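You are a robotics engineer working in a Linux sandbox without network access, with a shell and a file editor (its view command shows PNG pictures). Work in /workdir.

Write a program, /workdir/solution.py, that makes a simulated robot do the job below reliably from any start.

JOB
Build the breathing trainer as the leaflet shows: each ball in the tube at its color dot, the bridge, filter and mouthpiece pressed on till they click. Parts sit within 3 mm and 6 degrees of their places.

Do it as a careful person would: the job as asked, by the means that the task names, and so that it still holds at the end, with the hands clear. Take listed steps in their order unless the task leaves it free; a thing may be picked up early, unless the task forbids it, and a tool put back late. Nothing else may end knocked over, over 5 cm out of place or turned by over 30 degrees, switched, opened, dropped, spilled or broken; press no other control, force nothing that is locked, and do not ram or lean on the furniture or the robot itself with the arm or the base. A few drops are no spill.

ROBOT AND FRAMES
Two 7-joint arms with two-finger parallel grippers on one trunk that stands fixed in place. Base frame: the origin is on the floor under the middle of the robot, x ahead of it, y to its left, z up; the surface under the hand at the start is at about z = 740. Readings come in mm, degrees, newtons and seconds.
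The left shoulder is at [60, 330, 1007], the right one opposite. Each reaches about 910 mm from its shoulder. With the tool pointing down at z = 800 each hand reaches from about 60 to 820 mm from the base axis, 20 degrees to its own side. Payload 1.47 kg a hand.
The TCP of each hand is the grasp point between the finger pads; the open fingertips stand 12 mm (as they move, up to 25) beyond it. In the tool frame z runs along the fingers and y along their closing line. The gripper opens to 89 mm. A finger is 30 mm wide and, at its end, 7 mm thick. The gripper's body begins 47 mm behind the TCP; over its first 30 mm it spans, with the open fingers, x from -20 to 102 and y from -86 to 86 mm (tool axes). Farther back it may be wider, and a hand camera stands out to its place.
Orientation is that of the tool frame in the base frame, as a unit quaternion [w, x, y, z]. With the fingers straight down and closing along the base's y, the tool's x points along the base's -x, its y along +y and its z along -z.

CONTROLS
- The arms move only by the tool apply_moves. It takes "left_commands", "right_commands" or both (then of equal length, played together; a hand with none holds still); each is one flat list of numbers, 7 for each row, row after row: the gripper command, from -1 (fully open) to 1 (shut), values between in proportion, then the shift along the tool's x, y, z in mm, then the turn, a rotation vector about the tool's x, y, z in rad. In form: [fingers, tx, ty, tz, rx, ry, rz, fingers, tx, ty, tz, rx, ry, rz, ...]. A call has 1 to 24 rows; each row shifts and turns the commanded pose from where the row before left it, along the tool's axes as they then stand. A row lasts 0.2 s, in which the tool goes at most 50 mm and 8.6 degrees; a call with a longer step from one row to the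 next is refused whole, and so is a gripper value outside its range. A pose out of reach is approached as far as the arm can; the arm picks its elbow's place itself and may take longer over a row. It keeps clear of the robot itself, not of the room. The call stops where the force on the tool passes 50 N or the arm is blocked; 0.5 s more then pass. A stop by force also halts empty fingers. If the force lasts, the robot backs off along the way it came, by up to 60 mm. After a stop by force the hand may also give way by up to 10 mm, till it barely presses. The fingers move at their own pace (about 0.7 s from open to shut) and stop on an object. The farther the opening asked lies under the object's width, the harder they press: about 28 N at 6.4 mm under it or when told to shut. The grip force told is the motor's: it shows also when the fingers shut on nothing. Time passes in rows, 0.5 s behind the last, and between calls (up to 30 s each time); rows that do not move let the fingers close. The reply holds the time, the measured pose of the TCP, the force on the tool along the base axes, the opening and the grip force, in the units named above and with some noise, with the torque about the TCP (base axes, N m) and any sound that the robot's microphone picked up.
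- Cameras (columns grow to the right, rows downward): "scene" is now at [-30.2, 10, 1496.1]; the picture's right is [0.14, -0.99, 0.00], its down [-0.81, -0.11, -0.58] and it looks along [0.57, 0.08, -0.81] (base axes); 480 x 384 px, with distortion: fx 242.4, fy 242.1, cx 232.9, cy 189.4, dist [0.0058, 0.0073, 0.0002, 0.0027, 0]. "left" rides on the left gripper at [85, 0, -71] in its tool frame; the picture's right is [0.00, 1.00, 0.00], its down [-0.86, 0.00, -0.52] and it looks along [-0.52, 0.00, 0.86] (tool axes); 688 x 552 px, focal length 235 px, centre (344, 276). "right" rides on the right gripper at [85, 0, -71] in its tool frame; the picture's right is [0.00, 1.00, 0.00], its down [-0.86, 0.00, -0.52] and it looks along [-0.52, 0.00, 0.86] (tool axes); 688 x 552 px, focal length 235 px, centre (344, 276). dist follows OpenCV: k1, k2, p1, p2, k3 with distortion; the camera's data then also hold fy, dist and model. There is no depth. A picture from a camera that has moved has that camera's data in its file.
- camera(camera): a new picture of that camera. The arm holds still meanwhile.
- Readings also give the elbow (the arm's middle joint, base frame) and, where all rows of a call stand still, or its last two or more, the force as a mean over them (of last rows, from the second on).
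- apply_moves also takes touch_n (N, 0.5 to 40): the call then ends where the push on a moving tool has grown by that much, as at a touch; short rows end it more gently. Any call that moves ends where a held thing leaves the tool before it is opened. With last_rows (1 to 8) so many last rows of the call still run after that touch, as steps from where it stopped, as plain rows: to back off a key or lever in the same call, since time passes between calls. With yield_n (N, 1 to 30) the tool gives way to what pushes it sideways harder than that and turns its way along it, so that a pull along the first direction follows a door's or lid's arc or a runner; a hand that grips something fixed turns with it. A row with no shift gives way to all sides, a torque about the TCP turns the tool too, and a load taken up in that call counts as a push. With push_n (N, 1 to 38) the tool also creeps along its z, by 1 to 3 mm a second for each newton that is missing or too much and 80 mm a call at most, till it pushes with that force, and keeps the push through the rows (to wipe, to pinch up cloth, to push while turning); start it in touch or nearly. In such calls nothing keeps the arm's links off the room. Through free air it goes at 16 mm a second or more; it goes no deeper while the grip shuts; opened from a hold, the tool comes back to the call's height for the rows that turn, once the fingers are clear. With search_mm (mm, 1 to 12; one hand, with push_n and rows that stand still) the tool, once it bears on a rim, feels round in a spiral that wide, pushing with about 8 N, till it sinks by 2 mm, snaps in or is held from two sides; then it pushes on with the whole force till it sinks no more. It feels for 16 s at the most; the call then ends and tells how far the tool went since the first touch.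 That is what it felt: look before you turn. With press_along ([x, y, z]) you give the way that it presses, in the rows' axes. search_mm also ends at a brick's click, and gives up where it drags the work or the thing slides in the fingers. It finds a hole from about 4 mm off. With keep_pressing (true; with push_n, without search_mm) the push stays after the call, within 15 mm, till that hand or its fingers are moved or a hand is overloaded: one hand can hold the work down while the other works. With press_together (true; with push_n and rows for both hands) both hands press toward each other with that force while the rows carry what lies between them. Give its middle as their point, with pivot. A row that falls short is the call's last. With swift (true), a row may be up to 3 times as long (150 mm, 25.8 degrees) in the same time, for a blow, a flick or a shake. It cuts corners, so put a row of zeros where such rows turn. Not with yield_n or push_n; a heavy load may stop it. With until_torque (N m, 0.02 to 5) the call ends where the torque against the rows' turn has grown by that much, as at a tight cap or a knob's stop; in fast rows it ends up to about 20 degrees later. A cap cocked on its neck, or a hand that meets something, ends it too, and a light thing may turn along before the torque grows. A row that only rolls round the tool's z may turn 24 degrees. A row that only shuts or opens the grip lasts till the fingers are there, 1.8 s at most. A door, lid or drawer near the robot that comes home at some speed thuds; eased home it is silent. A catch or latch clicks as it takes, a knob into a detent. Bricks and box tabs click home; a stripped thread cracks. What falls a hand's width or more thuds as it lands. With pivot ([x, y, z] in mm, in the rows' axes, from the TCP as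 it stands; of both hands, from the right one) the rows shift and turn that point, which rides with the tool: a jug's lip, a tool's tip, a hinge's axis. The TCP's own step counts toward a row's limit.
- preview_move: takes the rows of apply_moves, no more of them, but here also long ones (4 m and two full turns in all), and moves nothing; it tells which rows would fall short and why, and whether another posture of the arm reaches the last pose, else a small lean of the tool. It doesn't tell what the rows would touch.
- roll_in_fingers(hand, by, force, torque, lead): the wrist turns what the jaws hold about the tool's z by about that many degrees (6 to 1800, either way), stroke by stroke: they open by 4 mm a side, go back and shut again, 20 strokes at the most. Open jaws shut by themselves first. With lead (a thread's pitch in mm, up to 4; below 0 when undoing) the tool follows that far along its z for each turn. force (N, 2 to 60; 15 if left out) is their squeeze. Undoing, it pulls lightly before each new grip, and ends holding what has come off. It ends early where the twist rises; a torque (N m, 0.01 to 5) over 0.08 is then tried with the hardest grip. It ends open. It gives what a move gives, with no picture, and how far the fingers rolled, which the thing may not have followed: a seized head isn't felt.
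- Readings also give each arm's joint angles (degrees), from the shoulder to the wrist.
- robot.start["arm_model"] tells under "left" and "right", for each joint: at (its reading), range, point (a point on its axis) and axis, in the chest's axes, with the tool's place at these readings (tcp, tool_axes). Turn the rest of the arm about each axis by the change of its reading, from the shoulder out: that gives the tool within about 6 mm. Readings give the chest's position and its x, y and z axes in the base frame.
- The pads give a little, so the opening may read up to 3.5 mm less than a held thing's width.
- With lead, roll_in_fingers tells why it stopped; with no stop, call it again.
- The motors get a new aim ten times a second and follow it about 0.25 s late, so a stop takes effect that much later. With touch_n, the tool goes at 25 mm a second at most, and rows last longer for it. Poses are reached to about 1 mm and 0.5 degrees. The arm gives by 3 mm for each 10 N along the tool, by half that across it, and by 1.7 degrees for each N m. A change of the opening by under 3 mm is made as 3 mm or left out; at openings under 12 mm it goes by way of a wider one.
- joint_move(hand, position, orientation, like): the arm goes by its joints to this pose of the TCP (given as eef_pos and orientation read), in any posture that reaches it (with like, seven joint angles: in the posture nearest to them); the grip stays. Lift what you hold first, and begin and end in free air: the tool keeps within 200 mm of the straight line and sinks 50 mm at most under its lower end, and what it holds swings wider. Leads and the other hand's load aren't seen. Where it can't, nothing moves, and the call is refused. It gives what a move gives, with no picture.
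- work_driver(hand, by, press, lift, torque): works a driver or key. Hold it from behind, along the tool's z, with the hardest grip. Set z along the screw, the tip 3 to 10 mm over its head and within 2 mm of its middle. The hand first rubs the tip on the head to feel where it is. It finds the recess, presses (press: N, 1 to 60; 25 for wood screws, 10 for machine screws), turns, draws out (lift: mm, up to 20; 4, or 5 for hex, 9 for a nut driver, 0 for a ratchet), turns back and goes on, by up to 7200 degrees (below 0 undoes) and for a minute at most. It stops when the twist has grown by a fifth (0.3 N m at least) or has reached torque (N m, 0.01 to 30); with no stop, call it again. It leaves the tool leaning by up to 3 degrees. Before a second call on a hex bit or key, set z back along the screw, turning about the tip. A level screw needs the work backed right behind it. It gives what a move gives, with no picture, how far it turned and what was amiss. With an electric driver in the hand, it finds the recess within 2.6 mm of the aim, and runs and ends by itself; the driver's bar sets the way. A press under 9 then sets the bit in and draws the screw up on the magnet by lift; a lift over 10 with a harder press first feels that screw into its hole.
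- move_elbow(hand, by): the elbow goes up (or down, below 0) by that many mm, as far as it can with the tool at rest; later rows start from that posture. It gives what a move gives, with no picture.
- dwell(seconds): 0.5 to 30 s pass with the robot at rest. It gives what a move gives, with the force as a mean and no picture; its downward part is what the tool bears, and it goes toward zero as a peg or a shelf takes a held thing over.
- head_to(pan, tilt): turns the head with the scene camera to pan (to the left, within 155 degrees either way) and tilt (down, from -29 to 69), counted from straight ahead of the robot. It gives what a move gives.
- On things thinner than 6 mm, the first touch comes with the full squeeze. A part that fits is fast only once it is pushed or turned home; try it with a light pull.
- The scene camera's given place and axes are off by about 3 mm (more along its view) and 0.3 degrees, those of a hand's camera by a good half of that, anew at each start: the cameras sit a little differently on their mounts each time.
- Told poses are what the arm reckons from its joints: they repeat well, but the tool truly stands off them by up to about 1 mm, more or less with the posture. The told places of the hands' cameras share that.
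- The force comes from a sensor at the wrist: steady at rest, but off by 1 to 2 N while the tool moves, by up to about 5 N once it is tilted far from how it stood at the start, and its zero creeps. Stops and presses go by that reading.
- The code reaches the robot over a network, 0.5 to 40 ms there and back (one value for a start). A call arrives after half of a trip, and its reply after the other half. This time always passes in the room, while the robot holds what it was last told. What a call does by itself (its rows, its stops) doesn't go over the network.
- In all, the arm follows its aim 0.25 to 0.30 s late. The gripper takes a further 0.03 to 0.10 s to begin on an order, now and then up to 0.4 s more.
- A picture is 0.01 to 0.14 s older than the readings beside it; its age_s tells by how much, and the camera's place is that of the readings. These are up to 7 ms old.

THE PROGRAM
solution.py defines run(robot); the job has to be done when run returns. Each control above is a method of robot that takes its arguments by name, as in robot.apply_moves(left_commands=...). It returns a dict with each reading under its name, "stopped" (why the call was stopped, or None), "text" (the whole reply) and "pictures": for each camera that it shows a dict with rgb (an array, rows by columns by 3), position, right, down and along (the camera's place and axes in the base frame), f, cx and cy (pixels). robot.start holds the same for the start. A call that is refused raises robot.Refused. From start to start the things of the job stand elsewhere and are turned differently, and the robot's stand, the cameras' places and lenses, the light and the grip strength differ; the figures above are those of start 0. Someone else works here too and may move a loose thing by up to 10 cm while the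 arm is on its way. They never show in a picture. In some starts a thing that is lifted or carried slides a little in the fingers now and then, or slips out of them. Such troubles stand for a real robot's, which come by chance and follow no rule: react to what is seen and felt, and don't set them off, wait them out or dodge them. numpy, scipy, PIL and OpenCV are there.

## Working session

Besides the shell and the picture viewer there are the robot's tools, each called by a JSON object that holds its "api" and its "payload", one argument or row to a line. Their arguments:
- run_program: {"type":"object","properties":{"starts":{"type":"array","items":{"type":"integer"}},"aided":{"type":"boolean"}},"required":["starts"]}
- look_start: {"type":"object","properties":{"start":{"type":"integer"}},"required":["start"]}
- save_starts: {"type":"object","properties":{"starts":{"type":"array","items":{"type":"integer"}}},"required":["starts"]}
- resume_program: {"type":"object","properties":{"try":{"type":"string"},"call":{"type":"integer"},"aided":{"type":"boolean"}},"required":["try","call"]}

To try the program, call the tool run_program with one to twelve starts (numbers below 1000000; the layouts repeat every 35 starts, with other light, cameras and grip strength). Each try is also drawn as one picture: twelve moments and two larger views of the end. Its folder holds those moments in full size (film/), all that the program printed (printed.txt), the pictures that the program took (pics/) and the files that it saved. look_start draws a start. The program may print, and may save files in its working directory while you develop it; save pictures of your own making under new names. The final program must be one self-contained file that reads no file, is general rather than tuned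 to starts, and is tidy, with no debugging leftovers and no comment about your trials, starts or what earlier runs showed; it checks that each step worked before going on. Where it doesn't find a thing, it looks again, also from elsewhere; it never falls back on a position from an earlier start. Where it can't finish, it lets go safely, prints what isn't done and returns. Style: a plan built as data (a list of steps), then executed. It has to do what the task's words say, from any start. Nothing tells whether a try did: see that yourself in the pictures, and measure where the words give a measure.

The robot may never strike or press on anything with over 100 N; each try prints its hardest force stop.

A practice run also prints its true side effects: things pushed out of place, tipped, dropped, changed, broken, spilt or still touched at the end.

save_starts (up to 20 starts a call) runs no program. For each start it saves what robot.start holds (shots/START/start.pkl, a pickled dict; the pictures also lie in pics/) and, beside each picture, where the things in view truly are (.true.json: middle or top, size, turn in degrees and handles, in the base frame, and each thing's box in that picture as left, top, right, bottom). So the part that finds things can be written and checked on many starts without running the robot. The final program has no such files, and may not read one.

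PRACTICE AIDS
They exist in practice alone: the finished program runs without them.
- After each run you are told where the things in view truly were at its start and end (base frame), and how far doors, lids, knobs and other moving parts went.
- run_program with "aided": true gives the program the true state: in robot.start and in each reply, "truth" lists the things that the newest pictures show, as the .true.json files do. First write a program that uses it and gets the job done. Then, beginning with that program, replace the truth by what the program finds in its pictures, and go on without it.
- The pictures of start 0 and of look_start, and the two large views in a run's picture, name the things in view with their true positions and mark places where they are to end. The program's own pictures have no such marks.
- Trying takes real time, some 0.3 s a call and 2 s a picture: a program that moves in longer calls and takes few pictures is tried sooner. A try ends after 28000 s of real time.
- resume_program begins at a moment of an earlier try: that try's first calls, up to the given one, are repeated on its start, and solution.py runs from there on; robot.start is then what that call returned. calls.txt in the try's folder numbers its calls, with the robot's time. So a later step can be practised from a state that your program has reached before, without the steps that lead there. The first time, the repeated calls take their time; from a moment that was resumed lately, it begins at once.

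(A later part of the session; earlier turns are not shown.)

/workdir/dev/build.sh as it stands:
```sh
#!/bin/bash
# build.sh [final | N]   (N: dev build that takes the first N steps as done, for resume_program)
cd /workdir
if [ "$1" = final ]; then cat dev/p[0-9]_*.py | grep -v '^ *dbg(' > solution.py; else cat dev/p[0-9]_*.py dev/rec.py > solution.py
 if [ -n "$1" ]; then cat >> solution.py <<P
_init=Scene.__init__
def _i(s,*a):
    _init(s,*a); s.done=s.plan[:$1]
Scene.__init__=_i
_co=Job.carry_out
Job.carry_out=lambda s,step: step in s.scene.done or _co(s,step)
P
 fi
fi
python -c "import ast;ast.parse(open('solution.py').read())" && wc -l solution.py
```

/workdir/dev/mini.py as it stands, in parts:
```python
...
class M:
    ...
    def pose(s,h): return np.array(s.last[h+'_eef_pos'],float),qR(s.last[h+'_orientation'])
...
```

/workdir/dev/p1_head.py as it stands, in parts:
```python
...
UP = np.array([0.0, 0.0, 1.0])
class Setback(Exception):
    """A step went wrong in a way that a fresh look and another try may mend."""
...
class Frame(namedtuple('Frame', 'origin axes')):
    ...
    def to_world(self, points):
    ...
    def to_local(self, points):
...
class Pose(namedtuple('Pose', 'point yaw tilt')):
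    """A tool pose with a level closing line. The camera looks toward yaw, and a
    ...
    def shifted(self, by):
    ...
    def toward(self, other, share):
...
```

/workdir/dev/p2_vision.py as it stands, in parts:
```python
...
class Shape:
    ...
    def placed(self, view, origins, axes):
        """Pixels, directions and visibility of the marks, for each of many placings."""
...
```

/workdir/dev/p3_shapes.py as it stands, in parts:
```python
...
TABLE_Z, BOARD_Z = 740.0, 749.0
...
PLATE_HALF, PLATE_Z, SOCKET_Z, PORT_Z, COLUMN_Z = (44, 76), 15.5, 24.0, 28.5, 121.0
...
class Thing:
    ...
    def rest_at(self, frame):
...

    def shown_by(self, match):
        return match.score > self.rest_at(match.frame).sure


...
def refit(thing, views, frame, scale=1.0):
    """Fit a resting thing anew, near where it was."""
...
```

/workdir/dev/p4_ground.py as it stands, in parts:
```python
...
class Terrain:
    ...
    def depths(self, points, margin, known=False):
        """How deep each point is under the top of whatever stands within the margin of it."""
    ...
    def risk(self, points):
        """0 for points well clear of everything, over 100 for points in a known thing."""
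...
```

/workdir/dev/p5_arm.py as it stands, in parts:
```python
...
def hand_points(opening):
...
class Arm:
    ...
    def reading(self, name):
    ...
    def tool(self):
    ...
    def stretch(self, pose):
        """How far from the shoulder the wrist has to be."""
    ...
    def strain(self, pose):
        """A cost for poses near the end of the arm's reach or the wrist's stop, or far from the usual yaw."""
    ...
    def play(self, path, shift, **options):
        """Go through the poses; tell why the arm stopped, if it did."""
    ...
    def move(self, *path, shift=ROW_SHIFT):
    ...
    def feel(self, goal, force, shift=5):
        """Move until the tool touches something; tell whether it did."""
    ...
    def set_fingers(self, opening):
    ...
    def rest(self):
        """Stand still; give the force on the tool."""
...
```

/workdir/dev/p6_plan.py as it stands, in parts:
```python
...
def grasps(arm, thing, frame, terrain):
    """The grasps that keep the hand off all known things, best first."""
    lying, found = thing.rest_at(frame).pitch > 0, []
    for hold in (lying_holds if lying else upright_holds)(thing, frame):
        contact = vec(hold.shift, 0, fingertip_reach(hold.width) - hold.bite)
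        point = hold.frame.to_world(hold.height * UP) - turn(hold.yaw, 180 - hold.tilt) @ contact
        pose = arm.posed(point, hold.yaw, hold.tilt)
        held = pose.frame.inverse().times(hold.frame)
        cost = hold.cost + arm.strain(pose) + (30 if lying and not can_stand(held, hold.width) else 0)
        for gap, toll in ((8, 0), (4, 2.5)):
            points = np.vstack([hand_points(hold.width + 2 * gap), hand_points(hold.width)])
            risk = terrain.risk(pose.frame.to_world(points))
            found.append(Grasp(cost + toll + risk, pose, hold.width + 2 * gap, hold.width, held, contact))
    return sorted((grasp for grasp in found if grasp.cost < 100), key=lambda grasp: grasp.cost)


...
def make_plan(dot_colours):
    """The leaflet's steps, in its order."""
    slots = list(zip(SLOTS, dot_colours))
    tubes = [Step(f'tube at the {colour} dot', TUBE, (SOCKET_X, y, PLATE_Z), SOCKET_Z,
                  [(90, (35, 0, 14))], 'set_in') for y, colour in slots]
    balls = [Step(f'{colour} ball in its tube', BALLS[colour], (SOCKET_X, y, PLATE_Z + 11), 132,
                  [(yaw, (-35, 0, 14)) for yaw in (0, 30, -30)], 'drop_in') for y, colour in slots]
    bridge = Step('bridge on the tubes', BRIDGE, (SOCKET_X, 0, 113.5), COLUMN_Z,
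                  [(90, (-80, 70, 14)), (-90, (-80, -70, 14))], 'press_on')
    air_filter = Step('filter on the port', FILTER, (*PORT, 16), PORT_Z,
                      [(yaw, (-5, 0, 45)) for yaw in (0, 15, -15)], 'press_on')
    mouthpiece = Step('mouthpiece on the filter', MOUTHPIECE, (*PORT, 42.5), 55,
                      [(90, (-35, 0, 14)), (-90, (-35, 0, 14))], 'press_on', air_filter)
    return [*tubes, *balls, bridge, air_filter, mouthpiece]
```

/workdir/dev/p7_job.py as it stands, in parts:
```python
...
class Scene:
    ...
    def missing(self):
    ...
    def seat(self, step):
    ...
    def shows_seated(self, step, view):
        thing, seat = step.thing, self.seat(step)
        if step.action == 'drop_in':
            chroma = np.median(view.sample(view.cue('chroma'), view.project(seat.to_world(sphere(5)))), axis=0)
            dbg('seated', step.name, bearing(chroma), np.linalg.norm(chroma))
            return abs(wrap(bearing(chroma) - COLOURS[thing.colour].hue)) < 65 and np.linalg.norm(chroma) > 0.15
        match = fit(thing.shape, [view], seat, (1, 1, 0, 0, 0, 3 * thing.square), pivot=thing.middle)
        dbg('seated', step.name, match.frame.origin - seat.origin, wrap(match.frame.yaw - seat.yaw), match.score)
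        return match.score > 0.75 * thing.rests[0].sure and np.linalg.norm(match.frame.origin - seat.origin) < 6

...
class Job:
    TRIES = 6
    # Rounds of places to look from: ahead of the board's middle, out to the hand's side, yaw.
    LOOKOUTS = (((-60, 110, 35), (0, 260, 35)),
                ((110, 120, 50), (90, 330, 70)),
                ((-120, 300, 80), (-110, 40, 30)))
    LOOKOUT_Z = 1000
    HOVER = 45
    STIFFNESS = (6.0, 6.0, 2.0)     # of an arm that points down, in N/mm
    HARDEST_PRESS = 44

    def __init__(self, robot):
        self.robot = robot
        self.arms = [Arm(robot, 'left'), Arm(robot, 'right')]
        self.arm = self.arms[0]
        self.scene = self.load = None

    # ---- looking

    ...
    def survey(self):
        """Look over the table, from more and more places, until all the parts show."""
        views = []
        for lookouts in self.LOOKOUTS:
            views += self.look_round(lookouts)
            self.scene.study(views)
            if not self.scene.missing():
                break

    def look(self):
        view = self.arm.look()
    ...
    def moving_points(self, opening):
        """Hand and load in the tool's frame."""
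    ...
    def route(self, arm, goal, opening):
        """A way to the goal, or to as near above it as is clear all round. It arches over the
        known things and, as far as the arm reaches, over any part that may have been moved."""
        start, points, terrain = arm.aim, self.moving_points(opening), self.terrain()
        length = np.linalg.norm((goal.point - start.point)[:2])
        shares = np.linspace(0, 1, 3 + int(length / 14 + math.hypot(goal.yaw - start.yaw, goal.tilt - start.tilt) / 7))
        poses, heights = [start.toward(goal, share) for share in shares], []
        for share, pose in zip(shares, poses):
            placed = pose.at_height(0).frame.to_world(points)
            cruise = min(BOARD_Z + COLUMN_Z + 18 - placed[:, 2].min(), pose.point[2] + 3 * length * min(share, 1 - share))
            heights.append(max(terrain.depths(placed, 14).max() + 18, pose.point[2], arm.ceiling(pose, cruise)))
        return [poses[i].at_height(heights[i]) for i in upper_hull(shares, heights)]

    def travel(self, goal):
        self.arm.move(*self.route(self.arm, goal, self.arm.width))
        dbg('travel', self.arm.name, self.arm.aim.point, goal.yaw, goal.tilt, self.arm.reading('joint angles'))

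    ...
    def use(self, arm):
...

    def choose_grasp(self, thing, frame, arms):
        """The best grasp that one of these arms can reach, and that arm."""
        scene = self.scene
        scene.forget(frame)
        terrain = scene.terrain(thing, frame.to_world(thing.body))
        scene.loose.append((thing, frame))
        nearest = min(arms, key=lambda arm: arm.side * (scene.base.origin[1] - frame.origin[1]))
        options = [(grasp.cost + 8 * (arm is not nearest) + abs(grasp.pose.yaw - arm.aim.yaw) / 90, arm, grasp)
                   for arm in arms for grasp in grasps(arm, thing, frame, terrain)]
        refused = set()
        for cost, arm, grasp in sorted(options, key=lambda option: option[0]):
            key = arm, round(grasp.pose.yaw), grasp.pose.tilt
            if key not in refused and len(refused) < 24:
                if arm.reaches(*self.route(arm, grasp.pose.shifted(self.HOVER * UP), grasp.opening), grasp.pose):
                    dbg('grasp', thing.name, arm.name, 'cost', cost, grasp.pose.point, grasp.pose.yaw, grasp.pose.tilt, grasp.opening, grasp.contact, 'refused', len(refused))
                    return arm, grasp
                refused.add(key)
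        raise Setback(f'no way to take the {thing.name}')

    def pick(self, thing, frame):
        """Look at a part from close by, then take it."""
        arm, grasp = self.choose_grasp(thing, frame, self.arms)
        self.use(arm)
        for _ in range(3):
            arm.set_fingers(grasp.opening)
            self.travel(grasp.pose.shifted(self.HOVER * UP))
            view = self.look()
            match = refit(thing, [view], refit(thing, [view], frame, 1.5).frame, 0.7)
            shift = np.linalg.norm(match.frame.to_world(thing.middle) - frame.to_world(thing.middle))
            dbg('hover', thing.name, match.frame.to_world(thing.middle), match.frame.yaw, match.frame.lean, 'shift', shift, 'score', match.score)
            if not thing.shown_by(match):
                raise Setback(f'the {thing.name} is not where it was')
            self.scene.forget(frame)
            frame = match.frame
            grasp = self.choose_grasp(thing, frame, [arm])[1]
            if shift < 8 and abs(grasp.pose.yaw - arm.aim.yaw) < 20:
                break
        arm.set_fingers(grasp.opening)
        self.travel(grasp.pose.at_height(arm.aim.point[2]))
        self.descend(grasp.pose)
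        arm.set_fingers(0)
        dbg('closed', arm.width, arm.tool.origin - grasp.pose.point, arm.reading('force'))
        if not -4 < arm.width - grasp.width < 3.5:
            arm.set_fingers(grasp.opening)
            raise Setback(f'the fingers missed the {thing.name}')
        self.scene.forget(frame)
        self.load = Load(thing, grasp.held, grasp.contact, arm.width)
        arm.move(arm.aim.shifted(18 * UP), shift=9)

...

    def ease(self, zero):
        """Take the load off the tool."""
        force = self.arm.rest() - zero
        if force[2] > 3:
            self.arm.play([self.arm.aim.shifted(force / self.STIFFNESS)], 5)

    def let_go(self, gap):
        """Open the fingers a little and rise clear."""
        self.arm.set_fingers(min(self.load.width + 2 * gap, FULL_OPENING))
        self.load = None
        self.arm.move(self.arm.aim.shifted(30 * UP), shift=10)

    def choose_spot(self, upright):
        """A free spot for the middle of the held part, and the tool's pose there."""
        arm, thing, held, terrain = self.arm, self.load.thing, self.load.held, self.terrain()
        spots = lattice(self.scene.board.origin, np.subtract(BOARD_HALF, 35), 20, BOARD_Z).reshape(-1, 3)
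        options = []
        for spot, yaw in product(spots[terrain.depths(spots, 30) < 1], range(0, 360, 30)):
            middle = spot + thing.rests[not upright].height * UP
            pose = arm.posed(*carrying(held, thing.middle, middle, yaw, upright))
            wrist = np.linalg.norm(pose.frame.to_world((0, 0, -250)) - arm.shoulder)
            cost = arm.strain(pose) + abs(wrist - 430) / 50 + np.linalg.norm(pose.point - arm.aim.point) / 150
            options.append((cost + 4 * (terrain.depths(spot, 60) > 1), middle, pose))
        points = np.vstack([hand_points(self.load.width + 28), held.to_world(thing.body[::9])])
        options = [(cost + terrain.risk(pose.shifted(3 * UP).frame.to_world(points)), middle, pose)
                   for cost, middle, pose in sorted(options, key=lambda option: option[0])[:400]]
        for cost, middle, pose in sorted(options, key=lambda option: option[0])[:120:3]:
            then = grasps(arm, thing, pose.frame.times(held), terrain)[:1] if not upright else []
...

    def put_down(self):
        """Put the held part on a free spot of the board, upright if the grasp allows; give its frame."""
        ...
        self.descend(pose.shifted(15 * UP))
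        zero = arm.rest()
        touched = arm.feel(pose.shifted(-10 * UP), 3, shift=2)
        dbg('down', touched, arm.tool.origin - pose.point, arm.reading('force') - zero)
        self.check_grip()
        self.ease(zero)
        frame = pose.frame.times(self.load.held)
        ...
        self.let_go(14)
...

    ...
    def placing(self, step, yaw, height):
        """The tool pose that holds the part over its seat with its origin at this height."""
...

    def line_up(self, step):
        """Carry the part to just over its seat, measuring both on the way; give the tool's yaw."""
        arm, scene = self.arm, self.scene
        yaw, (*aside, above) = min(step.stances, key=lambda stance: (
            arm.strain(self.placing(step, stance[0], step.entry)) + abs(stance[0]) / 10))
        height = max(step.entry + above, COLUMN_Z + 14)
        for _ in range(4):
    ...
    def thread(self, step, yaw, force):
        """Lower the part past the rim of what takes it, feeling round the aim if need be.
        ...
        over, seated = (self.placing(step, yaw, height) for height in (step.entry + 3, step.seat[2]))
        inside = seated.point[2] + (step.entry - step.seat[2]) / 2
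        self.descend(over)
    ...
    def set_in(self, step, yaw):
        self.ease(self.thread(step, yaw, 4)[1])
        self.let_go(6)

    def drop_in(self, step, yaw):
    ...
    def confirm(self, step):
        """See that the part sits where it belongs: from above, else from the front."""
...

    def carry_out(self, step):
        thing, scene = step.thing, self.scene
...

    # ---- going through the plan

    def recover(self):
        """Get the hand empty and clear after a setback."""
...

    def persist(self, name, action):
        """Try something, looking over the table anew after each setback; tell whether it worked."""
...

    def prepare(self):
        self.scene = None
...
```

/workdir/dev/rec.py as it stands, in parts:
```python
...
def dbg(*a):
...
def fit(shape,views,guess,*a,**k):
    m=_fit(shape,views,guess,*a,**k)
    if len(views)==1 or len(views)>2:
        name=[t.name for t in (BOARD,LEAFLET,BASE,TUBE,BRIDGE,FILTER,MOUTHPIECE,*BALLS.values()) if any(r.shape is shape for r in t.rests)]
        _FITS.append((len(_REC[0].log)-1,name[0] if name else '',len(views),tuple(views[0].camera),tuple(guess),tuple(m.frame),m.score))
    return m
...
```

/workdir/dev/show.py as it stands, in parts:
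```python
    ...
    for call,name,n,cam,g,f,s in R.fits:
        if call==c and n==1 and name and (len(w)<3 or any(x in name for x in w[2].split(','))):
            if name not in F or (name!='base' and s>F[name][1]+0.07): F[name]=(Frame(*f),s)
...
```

View /tmp/m.png

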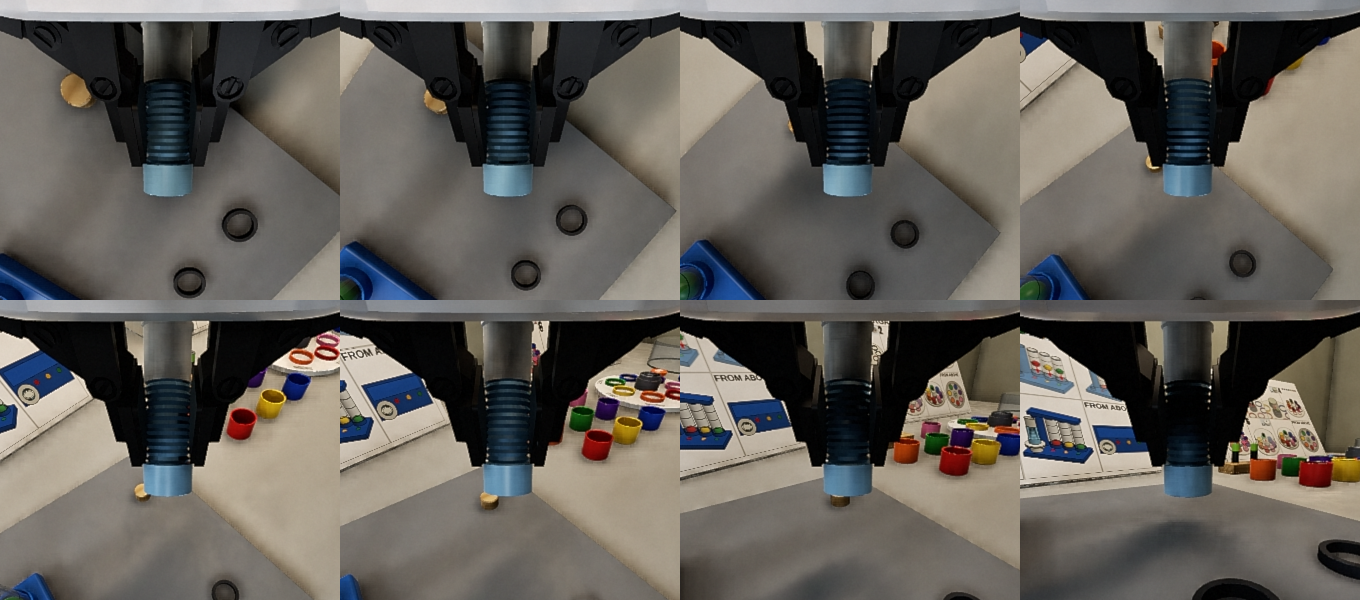

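```bash
cd /workdir && python - <<'E'
p='dev/p7_job.py'; s=open(p).read()
def rep(a,b,n=1):
    global s
    assert s.count(a)==n,(a,s.count(a)); s=s.replace(a,b)
rep('''        """A way to the goal, or to as near above it as is clear all round. It arches over the
        known things and, as far as the arm reaches, over any part that may have been moved."""
''','''        """A way to the goal, or to as near above it as is clear all round. It arches over the known
        things. A load stays low otherwise; an empty hand also clears any part that may have been moved."""
''')
rep('''        poses, heights = [start.toward(goal, share) for share in shares], []
''','''        poses, heights = [start.toward(goal, share) for share in shares], []
        level = BOARD_Z + (45 if self.load else 135)
''')
rep("cruise = min(BOARD_Z + COLUMN_Z + 18 - placed[:, 2].min(),","cruise = min(level - placed[:, 2].min(),")
rep("self.arm.move(*self.route(self.arm, goal, self.arm.width))","self.arm.move(*self.route(self.arm, goal, self.arm.width), shift=20 if self.load else 40)")
rep('''        options = [(grasp.cost + 8 * (arm is not nearest) + abs(grasp.pose.yaw - arm.aim.yaw) / 90, arm, grasp)
                   for arm in arms for grasp in grasps(arm, thing, frame, terrain)]
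''','''        onward = Pose(self.onward, 0, 0)
        options = [(grasp.cost + 8 * (arm is not nearest) + abs(grasp.pose.yaw - arm.aim.yaw) / 90
                    + 50 * (arm.stretch(onward) > 635), arm, grasp)
                   for arm in arms for grasp in grasps(arm, thing, frame, terrain)]
'''.replace("        onward = Pose(self.onward, 0, 0)\n","").replace("arm.stretch(onward)","arm.stretch(Pose(onward, 0, 0))"))
rep('''    def choose_grasp(self, thing, frame, arms):
        """The best grasp that one of these arms can reach, and that arm."""''','''    def choose_grasp(self, thing, frame, onward, arms):
        """The best grasp that one of these arms can reach, and that arm; onward is where the part goes next."""''')
a=s.index("    def pick(self"); b=s.index("            shift = np.linalg.norm(match.frame")
s=s[:a]+'''    def look_closely(self, grasp, lying):
        """A view from over the grasp; before it one from the side, which tells the height of a lying part."""
        hover, views = grasp.pose.shifted(self.HOVER * UP), []
        across = hover.frame.axes[:, 1]
        self.arm.set_fingers(grasp.opening)
        for aside in (45, 0) if lying else (0,):
            self.travel(hover.shifted(across * math.copysign(aside, across @ (self.arm.shoulder - hover.point))))
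            views.append(self.look())
        return views

    def pick(self, thing, frame, onward):
        """Look at a part from close by, then take it."""
        arm, grasp = self.choose_grasp(thing, frame, onward, self.arms)
        self.use(arm)
        for _ in range(3):
            views = self.look_closely(grasp, thing.lies(frame))
            match = refit(thing, views, refit(thing, views, frame, 1.5).frame, 0.7)
'''+s[b:]
rep("self.choose_grasp(thing, frame, [arm])[1]","self.choose_grasp(thing, frame, onward, [arm])[1]")
a=s.index("    def ease(self"); b=s.index("    def let_go(self")
s=s[:a]+'''    def ease(self):
        """Take the load off the tool by asking it to be where it is."""
        self.arm.rest()
        self.arm.play([self.arm.aim._replace(point=self.arm.tool.origin)] * 2, 5)
        dbg('eased', self.arm.reading('force'))

'''+s[b:]
rep("self.ease(zero)","self.ease()",3)
rep("        self.ease(self.thread(step, yaw, 4)[1])\n","        self.thread(step, yaw, 4)\n        self.ease()\n")
rep('''        zero = arm.rest()
        touched = arm.feel(pose.shifted(-10 * UP), 3, shift=2)
        dbg('down', touched, arm.tool.origin - pose.point, arm.reading('force') - zero)
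''','''        arm.feel(pose.shifted(-10 * UP), 3, shift=2)
        dbg('down', arm.tool.origin - pose.point, arm.reading('force'))
''')
rep("inside = seated.point[2] + (step.entry - step.seat[2]) / 2","inside = seated.point[2] + step.entry - step.seat[2] - 3.75")
a=s.index("    def carry_out(self"); b=s.index("    # ---- going through the plan")
s=s[:a]+'''    def stand_up(self, thing, frame):
        """Get a part upright, by way of a better place if need be; give its frame."""
        for _ in range(3):
            if thing.lies(frame):
                self.pick(thing, frame, self.scene.board.origin)
                frame = self.put_down()
        if thing.lies(frame):
            raise Setback(f'the {thing.name} will not stand')
        return frame

    def steady_parts(self):
        """Stand up what lies on its side, before it rolls away."""
        for thing, frame in list(self.scene.loose):
            self.stand_up(thing, frame)

    def carry_out(self, step):
        thing, scene = step.thing, self.scene
        parts = [frame for other, frame in scene.loose if other is thing]
        if not parts:
            raise Setback(f'the {thing.name} is not to be seen')
        frame = min(parts, key=lambda frame: 5 * frame.lean + np.linalg.norm(frame.origin - scene.base.origin))
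        self.pick(thing, self.stand_up(thing, frame), scene.base.to_world((*step.seat[:2], 150)))
        getattr(self, step.action)(step, self.line_up(step))
        self.confirm(step)

'''+s[b:]
a=s.index("    def persist(self"); b=s.index("    def prepare(self")
s=s[:a]+'''    def persist(self, name, action, tries=6):
        """Try something, looking over the table anew after each setback; tell whether it worked."""
        for _ in range(tries):
            try:
                if self.unsure and self.scene:
                    self.survey()
                action()
                return True
            except (Setback, self.robot.Refused) as setback:
                print(f'{name}: {setback}')
                dbg('SETBACK', setback)
                self.unsure = True
            with suppress(Setback, self.robot.Refused):
                self.recover()
        return False

'''+s[b:]
rep("    TRIES = 6\n","")
rep("        self.scene = self.load = None\n","        self.scene = self.load = None\n        self.unsure = False     # whether the table has to be looked over before going on\n")
rep('''            if not self.scene.missing():
                break
''','''            if not self.scene.missing():
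                break
        self.unsure = False
''')
rep('''        scene = self.scene
        for step in scene.plan:
''','''        scene = self.scene
        self.persist('standing parts up', self.steady_parts, 3)
        for step in scene.plan:
''')
rep("(1, 1, 0, 0, 0, 3 * thing.square)","(1, 1, 0, 0, 0, 8 * thing.square)")
open(p,'w').write(s)
p='dev/p3_shapes.py'; s=open(p).read()
rep('''    def shown_by(self''','''    def lies(self, frame):
        return self.rest_at(frame).pitch > 0

    def shown_by(self''')
open(p,'w').write(s)
p='dev/p6_plan.py'; s=open(p).read()
rep("thing.rest_at(frame).pitch > 0, []","thing.lies(frame), []")
rep("[(90, (35, 0, 14))]","[(90, (-70, 0, 14))]")
open(p,'w').write(s)
p='dev/rec.py'; s=open(p).read()
rep("if len(views)==1 or len(views)>2:","if True:")
rep("tuple(views[0].camera)","tuple(views[-1].camera)")
open(p,'w').write(s)
E
sed -i 's/if call==c and n==1 and name/if call==c and n<=2 and name/' dev/show.py; dev/build.sh; grep -n "def choose_spot" -A24 dev/p7_job.py | head -5
```

```text
1587 solution.py
335:    def choose_spot(self, upright):
336-        """A free spot for the middle of the held part, and the tool's pose there."""
337-        arm, thing, held, terrain = self.arm, self.load.thing, self.load.held, self.terrain()
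338-        spots = lattice(self.scene.board.origin, np.subtract(BOARD_HALF, 35), 20, BOARD_Z).reshape(-1, 3)
339-        options = []
```

```bash
cd /workdir && python - <<'E'
p='dev/p7_job.py'; s=open(p).read()
def rep(a,b,n=1):
    global s
    assert s.count(a)==n,(a,s.count(a)); s=s.replace(a,b)
rep('''            options.append((cost + 4 * (terrain.depths(spot, 60) > 1), middle, pose))
''','''            in_the_way = abs(self.scene.base.to_local(spot)[1] - 10) < 130
            options.append((cost + 4 * (terrain.depths(spot, 60) > 1) + 12 * in_the_way, middle, pose))
''')
rep('''        yaw, (*aside, above) = min(step.stances, key=lambda stance: (
            arm.strain(self.placing(step, stance[0], step.entry)) + abs(stance[0]) / 10))
''','''        yaw, (*aside, above) = self.choose_stance(step)
''')
rep('''    def line_up(self''','''    def choose_stance(self, step):
        terrain, costs = self.terrain(), []
        for yaw, offset in step.stances:
            lookout = self.placing(step, yaw, step.entry).shifted(self.scene.base.axes @ offset)
            points = np.vstack([lookout.frame.to_world(self.moving_points(self.arm.width)),
                                self.placing(step, yaw, step.seat[2]).frame.to_world(hand_points(self.arm.width))])
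            costs.append(self.arm.strain(lookout) + 1.5 * len(costs) + terrain.risk(points))
        dbg('stance', costs)
        return step.stances[np.argmin(costs)]

    def line_up(self''')
open(p,'w').write(s)
p='dev/p6_plan.py'; s=open(p).read()
rep("[(90, (-70, 0, 14))]","[(90, (-70, 0, 14)), (90, (35, 0, 14))]")
open(p,'w').write(s)
E
dev/build.sh
```

```text
1597 solution.py
```

{"api": "run_program", "payload": {
  "starts": [169,164,107]
}}

```text
start 169: the program ran to its end; ended at 814 s after 620 calls; force stops 0; side effects: none; picture: runs/018_start169/film.png
truly, at the start (base frame, mm): air tube middle [670.0, 129.0, 801.0], turned 104.0 degrees; float ball middle [513.0, -221.0, 760.0], turned 82.0 degrees; air tube middle [620.0, 240.0, 801.0], turned -90.0 degrees; float ball middle [528.0, 258.0, 760.0], turned 143.0 degrees; air tube middle [575.0, 170.0, 801.0], turned -90.0 degrees; float ball middle [490.0, -148.0, 760.0], turned 56.0 degrees; top bridge middle [505.0, 40.0, 759.0], turned -90.0 degrees; air filter middle [605.0, -120.0, 768.0], turned -90.0 degrees; hose mouthpiece middle [689.0, -265.0, 753.0], turned -83.0 degrees; trainer base middle [608.0, 20.0, 809.0], turned -90.0 degrees; trainer kit board middle [590.0, 20.0, 750.0], turned -90.0 degrees; day cup middle [660.0, -374.0, 755.0], turned -90.0 degrees; day cup middle [730.0, -353.0, 755.0], turned -90.0 degrees
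truly, at the end (base frame, mm): air tube middle [629.0, 37.0, 817.0], turned 135.0 degrees; float ball middle [630.0, 37.0, 776.0], turned -157.0 degrees; air tube middle [629.0, -31.0, 817.0], turned -90.0 degrees; float ball middle [630.0, 3.0, 776.0], turned 62.0 degrees; air tube middle [628.0, 3.0, 817.0], turned -75.0 degrees; float ball middle [630.0, -31.0, 776.0], turned 101.0 degrees; top bridge middle [629.0, 20.0, 873.0], turned -90.0 degrees; air filter middle [585.0, 71.0, 785.0], turned 61.0 degrees; hose mouthpiece middle [585.0, 71.0, 834.0], turned -90.0 degrees; day cup middle [660.0, -374.0, 755.0], turned -90.0 degrees; day cup middle [660.0, -447.0, 755.0], turned -90.0 degrees
yellow ball in its tube: the yellow ball does not show in the fingers
filter on the port: the right arm fell short
filter on the port: the filter does not show in the fingers
filter on the port: the right arm fell short
filter on the port: the filter does not show in the fingers

start 164: the program ran to its end; ended at 572 s after 431 calls; force stops 0; side effects: none; picture: runs/018_start164/film.png
truly, at the start (base frame, mm): air tube middle [634.0, 59.0, 754.0], turned -92.0 degrees; float ball middle [377.0, -289.0, 760.0], turned -123.0 degrees; air tube middle [470.0, 190.0, 801.0], turned -90.0 degrees; float ball middle [322.0, 169.0, 760.0], turned -148.0 degrees; air tube middle [394.0, 137.0, 801.0], turned 114.0 degrees; float ball middle [368.0, -145.0, 760.0], turned 32.0 degrees; top bridge middle [355.0, -10.0, 759.0], turned -90.0 degrees; air filter middle [455.0, -170.0, 768.0], turned -90.0 degrees; hose mouthpiece middle [608.0, -197.0, 758.0], turned 37.0 degrees; trainer base middle [458.0, -30.0, 809.0], turned -90.0 degrees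; trainer kit board middle [440.0, -30.0, 750.0], turned -90.0 degrees; day cup middle [580.0, -403.0, 755.0], turned -90.0 degrees; day cup middle [510.0, -424.0, 755.0], turned -90.0 degrees; breathing trainer leaflet middle [812.0, 50.0, 873.0], turned -99.0 degrees
truly, at the end (base frame, mm): air tube middle [479.0, -14.0, 817.0], turned 167.0 degrees; air tube middle [479.0, -82.0, 817.0], turned -75.0 degrees; float ball middle [480.0, -47.0, 776.0], turned 166.0 degrees; air tube middle [479.0, -47.0, 817.0], turned 145.0 degrees; float ball middle [480.0, -82.0, 776.0], turned 105.0 degrees; top bridge middle [479.0, -31.0, 873.0], turned -90.0 degrees; air filter middle [435.0, 21.0, 785.0], turned 119.0 degrees; hose mouthpiece middle [435.0, 21.0, 834.0], turned 94.0 degrees; day cup middle [510.0, -424.0, 755.0], turned -90.0 degrees; day cup middle [510.0, -497.0, 755.0], turned -90.0 degrees; day cup middle [580.0, -403.0, 755.0], turned -90.0 degrees; day cup middle [580.0, -475.0, 755.0], turned -90.0 degrees; day cup middle [510.0, -570.0, 755.0], turned -90.0 degrees; day cup middle [580.0, -547.0, 755.0], turned -90.0 degrees; timer battery middle [660.0, -417.0, 769.0], turned -90.0 degrees; timer battery middle [660.0, -463.0, 769.0], turned -90.0 degrees
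standing parts up: the mouthpiece is not where it was
red ball in its tube: the red ball is not where it was

start 107: the program ran to its end; ended at 455 s after 355 calls; force stops 0; side effects: none; picture: runs/018_start107/film.png
truly, at the start (base frame, mm): air tube middle [534.0, 66.0, 801.0], turned -135.0 degrees; float ball middle [337.0, -203.0, 760.0], turned 123.0 degrees; air tube middle [470.0, 190.0, 801.0], turned -90.0 degrees; float ball middle [326.0, 166.0, 760.0], turned -104.0 degrees; air tube middle [430.0, 83.0, 801.0], turned 88.0 degrees; float ball middle [291.0, -112.0, 751.0], turned 63.0 degrees; top bridge middle [351.0, 36.0, 759.0], turned -100.0 degrees; air filter middle [410.0, -160.0, 768.0], turned -166.0 degrees; hose mouthpiece middle [533.0, -205.0, 762.0], turned 110.0 degrees; trainer base middle [458.0, -30.0, 809.0], turned -90.0 degrees; trainer kit board middle [440.0, -30.0, 750.0], turned -90.0 degrees; breathing trainer leaflet middle [778.0, 75.0, 873.0], turned -97.0 degrees; day cup middle [510.0, -424.0, 755.0], turned -90.0 degrees; day cup middle [580.0, -403.0, 755.0], turned -90.0 degrees; timer battery middle [660.0, -417.0, 769.0], turned -90.0 degrees; day cup middle [510.0, -497.0, 755.0], turned -90.0 degrees
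truly, at the end (base frame, mm): air tube middle [479.0, -48.0, 818.0], turned -120.0 degrees; air tube middle [479.0, -82.0, 817.0], turned -75.0 degrees; air tube middle [480.0, -14.0, 817.0], turned 117.0 degrees; float ball middle [479.0, -82.0, 776.0], turned 62.0 degrees; top bridge middle [480.0, -31.0, 873.0], turned -90.0 degrees; air filter middle [437.0, 20.0, 785.0], turned -121.0 degrees; hose mouthpiece middle [437.0, 22.0, 833.0], turned -89.0 degrees; day cup middle [510.0, -424.0, 755.0], turned -90.0 degrees; day cup middle [510.0, -497.0, 755.0], turned -90.0 degrees; day cup middle [580.0, -403.0, 755.0], turned -90.0 degrees; day cup middle [580.0, -475.0, 755.0], turned -90.0 degrees; day cup middle [510.0, -570.0, 755.0], turned -90.0 degrees; day cup middle [580.0, -547.0, 755.0], turned -90.0 degrees; timer battery middle [660.0, -417.0, 769.0], turned -90.0 degrees; timer battery middle [660.0, -463.0, 769.0], turned -90.0 degrees; battery block middle [660.0, -440.0, 749.0], turned -90.0 degrees
```

```bash
cd /workdir; for s in 169 164 107; do echo == $s; grep -B4 SETBACK runs/018_start$s/dbg.txt | grep -v -E "found|^--" | cut -c1-170; grep -E "seated mouth|eased" runs/018_start$s/dbg.txt | tail -4| cut -c1-150; done; grep -h -E "stance" runs/018_start107/dbg.txt | cut -c1-200 | sed 's/np.float64//g'
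```

```text
== 169
[202] closed 21.1 [0.06 0.11 0.04] [ 0.3 -0.2 -0.1]
[203] stance [np.float64(178.7792985284463), np.float64(180.1615683499108), np.float64(284.1742529880695)]
[204] travel left [592.83   3.03 912.48] -0.29 0.0 [  14.    36.    24.6   79.2  -15.4   68.4 -139.7]
[207] in hand yellow ball foot off [0.47 0.01 0.01] turn [0. 0. 0.] score 0.14 0.18 w 21.1
[207] SETBACK the yellow ball does not show in the fingers
[343] grasp filter right cost 3.06 [ 606.57 -125.27  779.81] -255.0 22 62 [ 0.    0.   11.66] refused 0
[345] travel right [ 606.57 -125.27  825.  ] -255.0 22 [-4.3 33.5 21.2 99.9 13.5 49.7 80. ]
[347] closed 45.6 [-0.07  0.37  0.09] [0.4 0.2 0.1]
[348] stance [np.float64(1.5803219699616733), np.float64(25.662164907566797), np.float64(13.912872495373318)]
[350] SETBACK the right arm fell short
[393] closed 20.5 [ 0.4  -0.39  0.05] [ 0.   0.  -0.2]
[394] stance [np.float64(1.5843951717782643), np.float64(6.251847120847204), np.float64(7.417087970882996)]
[395] travel right [575.21  69.98 940.15] 0.42 10.0 [  17.6   34.9   30.9   79.8  -26.9   64.1 -126.5]
[398] in hand filter foot off [-0.16 -0.09  0.  ] turn [ 0.08  0.08 -0.  ] score 0.11 0.14 w 20.5
[398] SETBACK the filter does not show in the fingers
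[442] grasp filter right cost 6.06 [ 609.76 -128.69  779.81] -255.0 22 62 [ 0.    0.   11.66] refused 0
[444] travel right [ 609.76 -128.69  824.3 ] -255.0 22 [-0.5 32.9 16.1 99.6 17.5 50.2 76.9]
[446] closed 45.6 [ 0.34 -0.71 -0.31] [0.4 0.1 0.2]
[447] stance [np.float64(1.5855094559124927), np.float64(25.477888928994563), np.float64(7.418052996890205)]
[449] SETBACK the right arm fell short
[492] closed 20.8 [-0.06 -0.35  0.05] [ 0.   0.  -0.1]
[493] stance [np.float64(1.5846454176458729), np.float64(6.252097586992825), np.float64(7.417337930428278)]
[494] travel right [575.17  69.97 940.15] 0.44 10.0 [  13.3   36.4   37.4   79.9  -31.3   65.  -124.5]
[497] in hand filter foot off [ 0.24 -0.01  0.12] turn [0.02 0.22 0.  ] score 0.14 0.15 w 20.8
[497] SETBACK the filter does not show in the fingers
[505] eased [ 0.2  0.1 -0.1]
[570] eased [0.  0.  0.7]
[612] eased [ 2.   0.4 -0.2]
[618] seated mouthpiece on the filter [-0.04  0.94  0.  ] 1.98 0.51
== 164
[24] grasp mouthpiece right cost 58.44 [ 576.93 -222.08  778.95] -141.12 -25 43 [-1.99  0.   18.74] refused 0
[26] travel right [ 548.68 -187.05  823.95] -141.12 -25 [  5.3  11.9  12.4 136.9  39.3  10.5 -59.5]
[29] travel right [ 576.93 -222.08  823.95] -141.12 -25 [  1.7  14.8  10.4 132.1  39.2  14.  -64.4]
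[31] hover mouthpiece [ 610.38 -194.94  755.43] -123.93 92.44 shift 4.38 score 0.04
[31] SETBACK the mouthpiece is not where it was
[205] grasp red ball right cost 1.42 [ 375.94 -287.92  776.96] -135.0 0 38 [ 0.    0.   16.96] refused 0
[206] travel left [ 350.  360. 1050.] 60 0 [  -8.2  -36.6    2.   135.4    1.    81.2 -127. ]
[209] travel right [ 375.94 -287.92  821.96] -135.0 0 [-14.4 -14.7  23.5 158.4   9.8  35.8 -44.7]
[211] hover red ball [ 366.13 -294.07  760.  ] 0.0 0.0 shift 11.58 score 0.24
[211] SETBACK the red ball is not where it was
[341] eased [ 0.7 -0.1  0.3]
[385] eased [1.8 0.  1.6]
[423] eased [ 0.5 -0.4 -1.1]
[429] seated mouthpiece on the filter [0.02 0.44 0.  ] 3.45 0.52
== 107
[261] eased [2.1 2.1 0.9]
[305] eased [0.4 0.1 0.7]
[347] eased [0.7 0.5 0.3]
[353] seated mouthpiece on the filter [0.1  3.21 0.  ] -0.23 0.46
[61] stance [(4.495609129798231), (5.912772274354619)]
[91] stance [(1.5239643775488756), (2.9406091765581532)]
[127] stance [(4.552266329746128), (5.9686814213612305)]
[164] stance [(178.8167253127076), (280.0962701288332), (180.44411005396768)]
[190] stance [(180.38620236415505), (180.52213943939302), (283.23740795670585)]
[216] stance [(169.81465820053788), (264.4655370123702), (177.05189281026213)]
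[242] stance [(24.032379603860885), (27.656996514291926)]
[280] stance [(4.513900788619221), (25.840038529746504), (7.34633757624543)]
[322] stance [(6.511526532075692), (6.011526532075691)]
```

```bash
cd /workdir && wc -l dev/p[0-9]_*.py && ls
```

```text
  101 dev/p1_head.py
  306 dev/p2_vision.py
  257 dev/p3_shapes.py
   79 dev/p4_ground.py
  158 dev/p5_arm.py
   80 dev/p6_plan.py
  576 dev/p7_job.py
 1557 total
dev
pics
runs
shots
solution.py
start0
```

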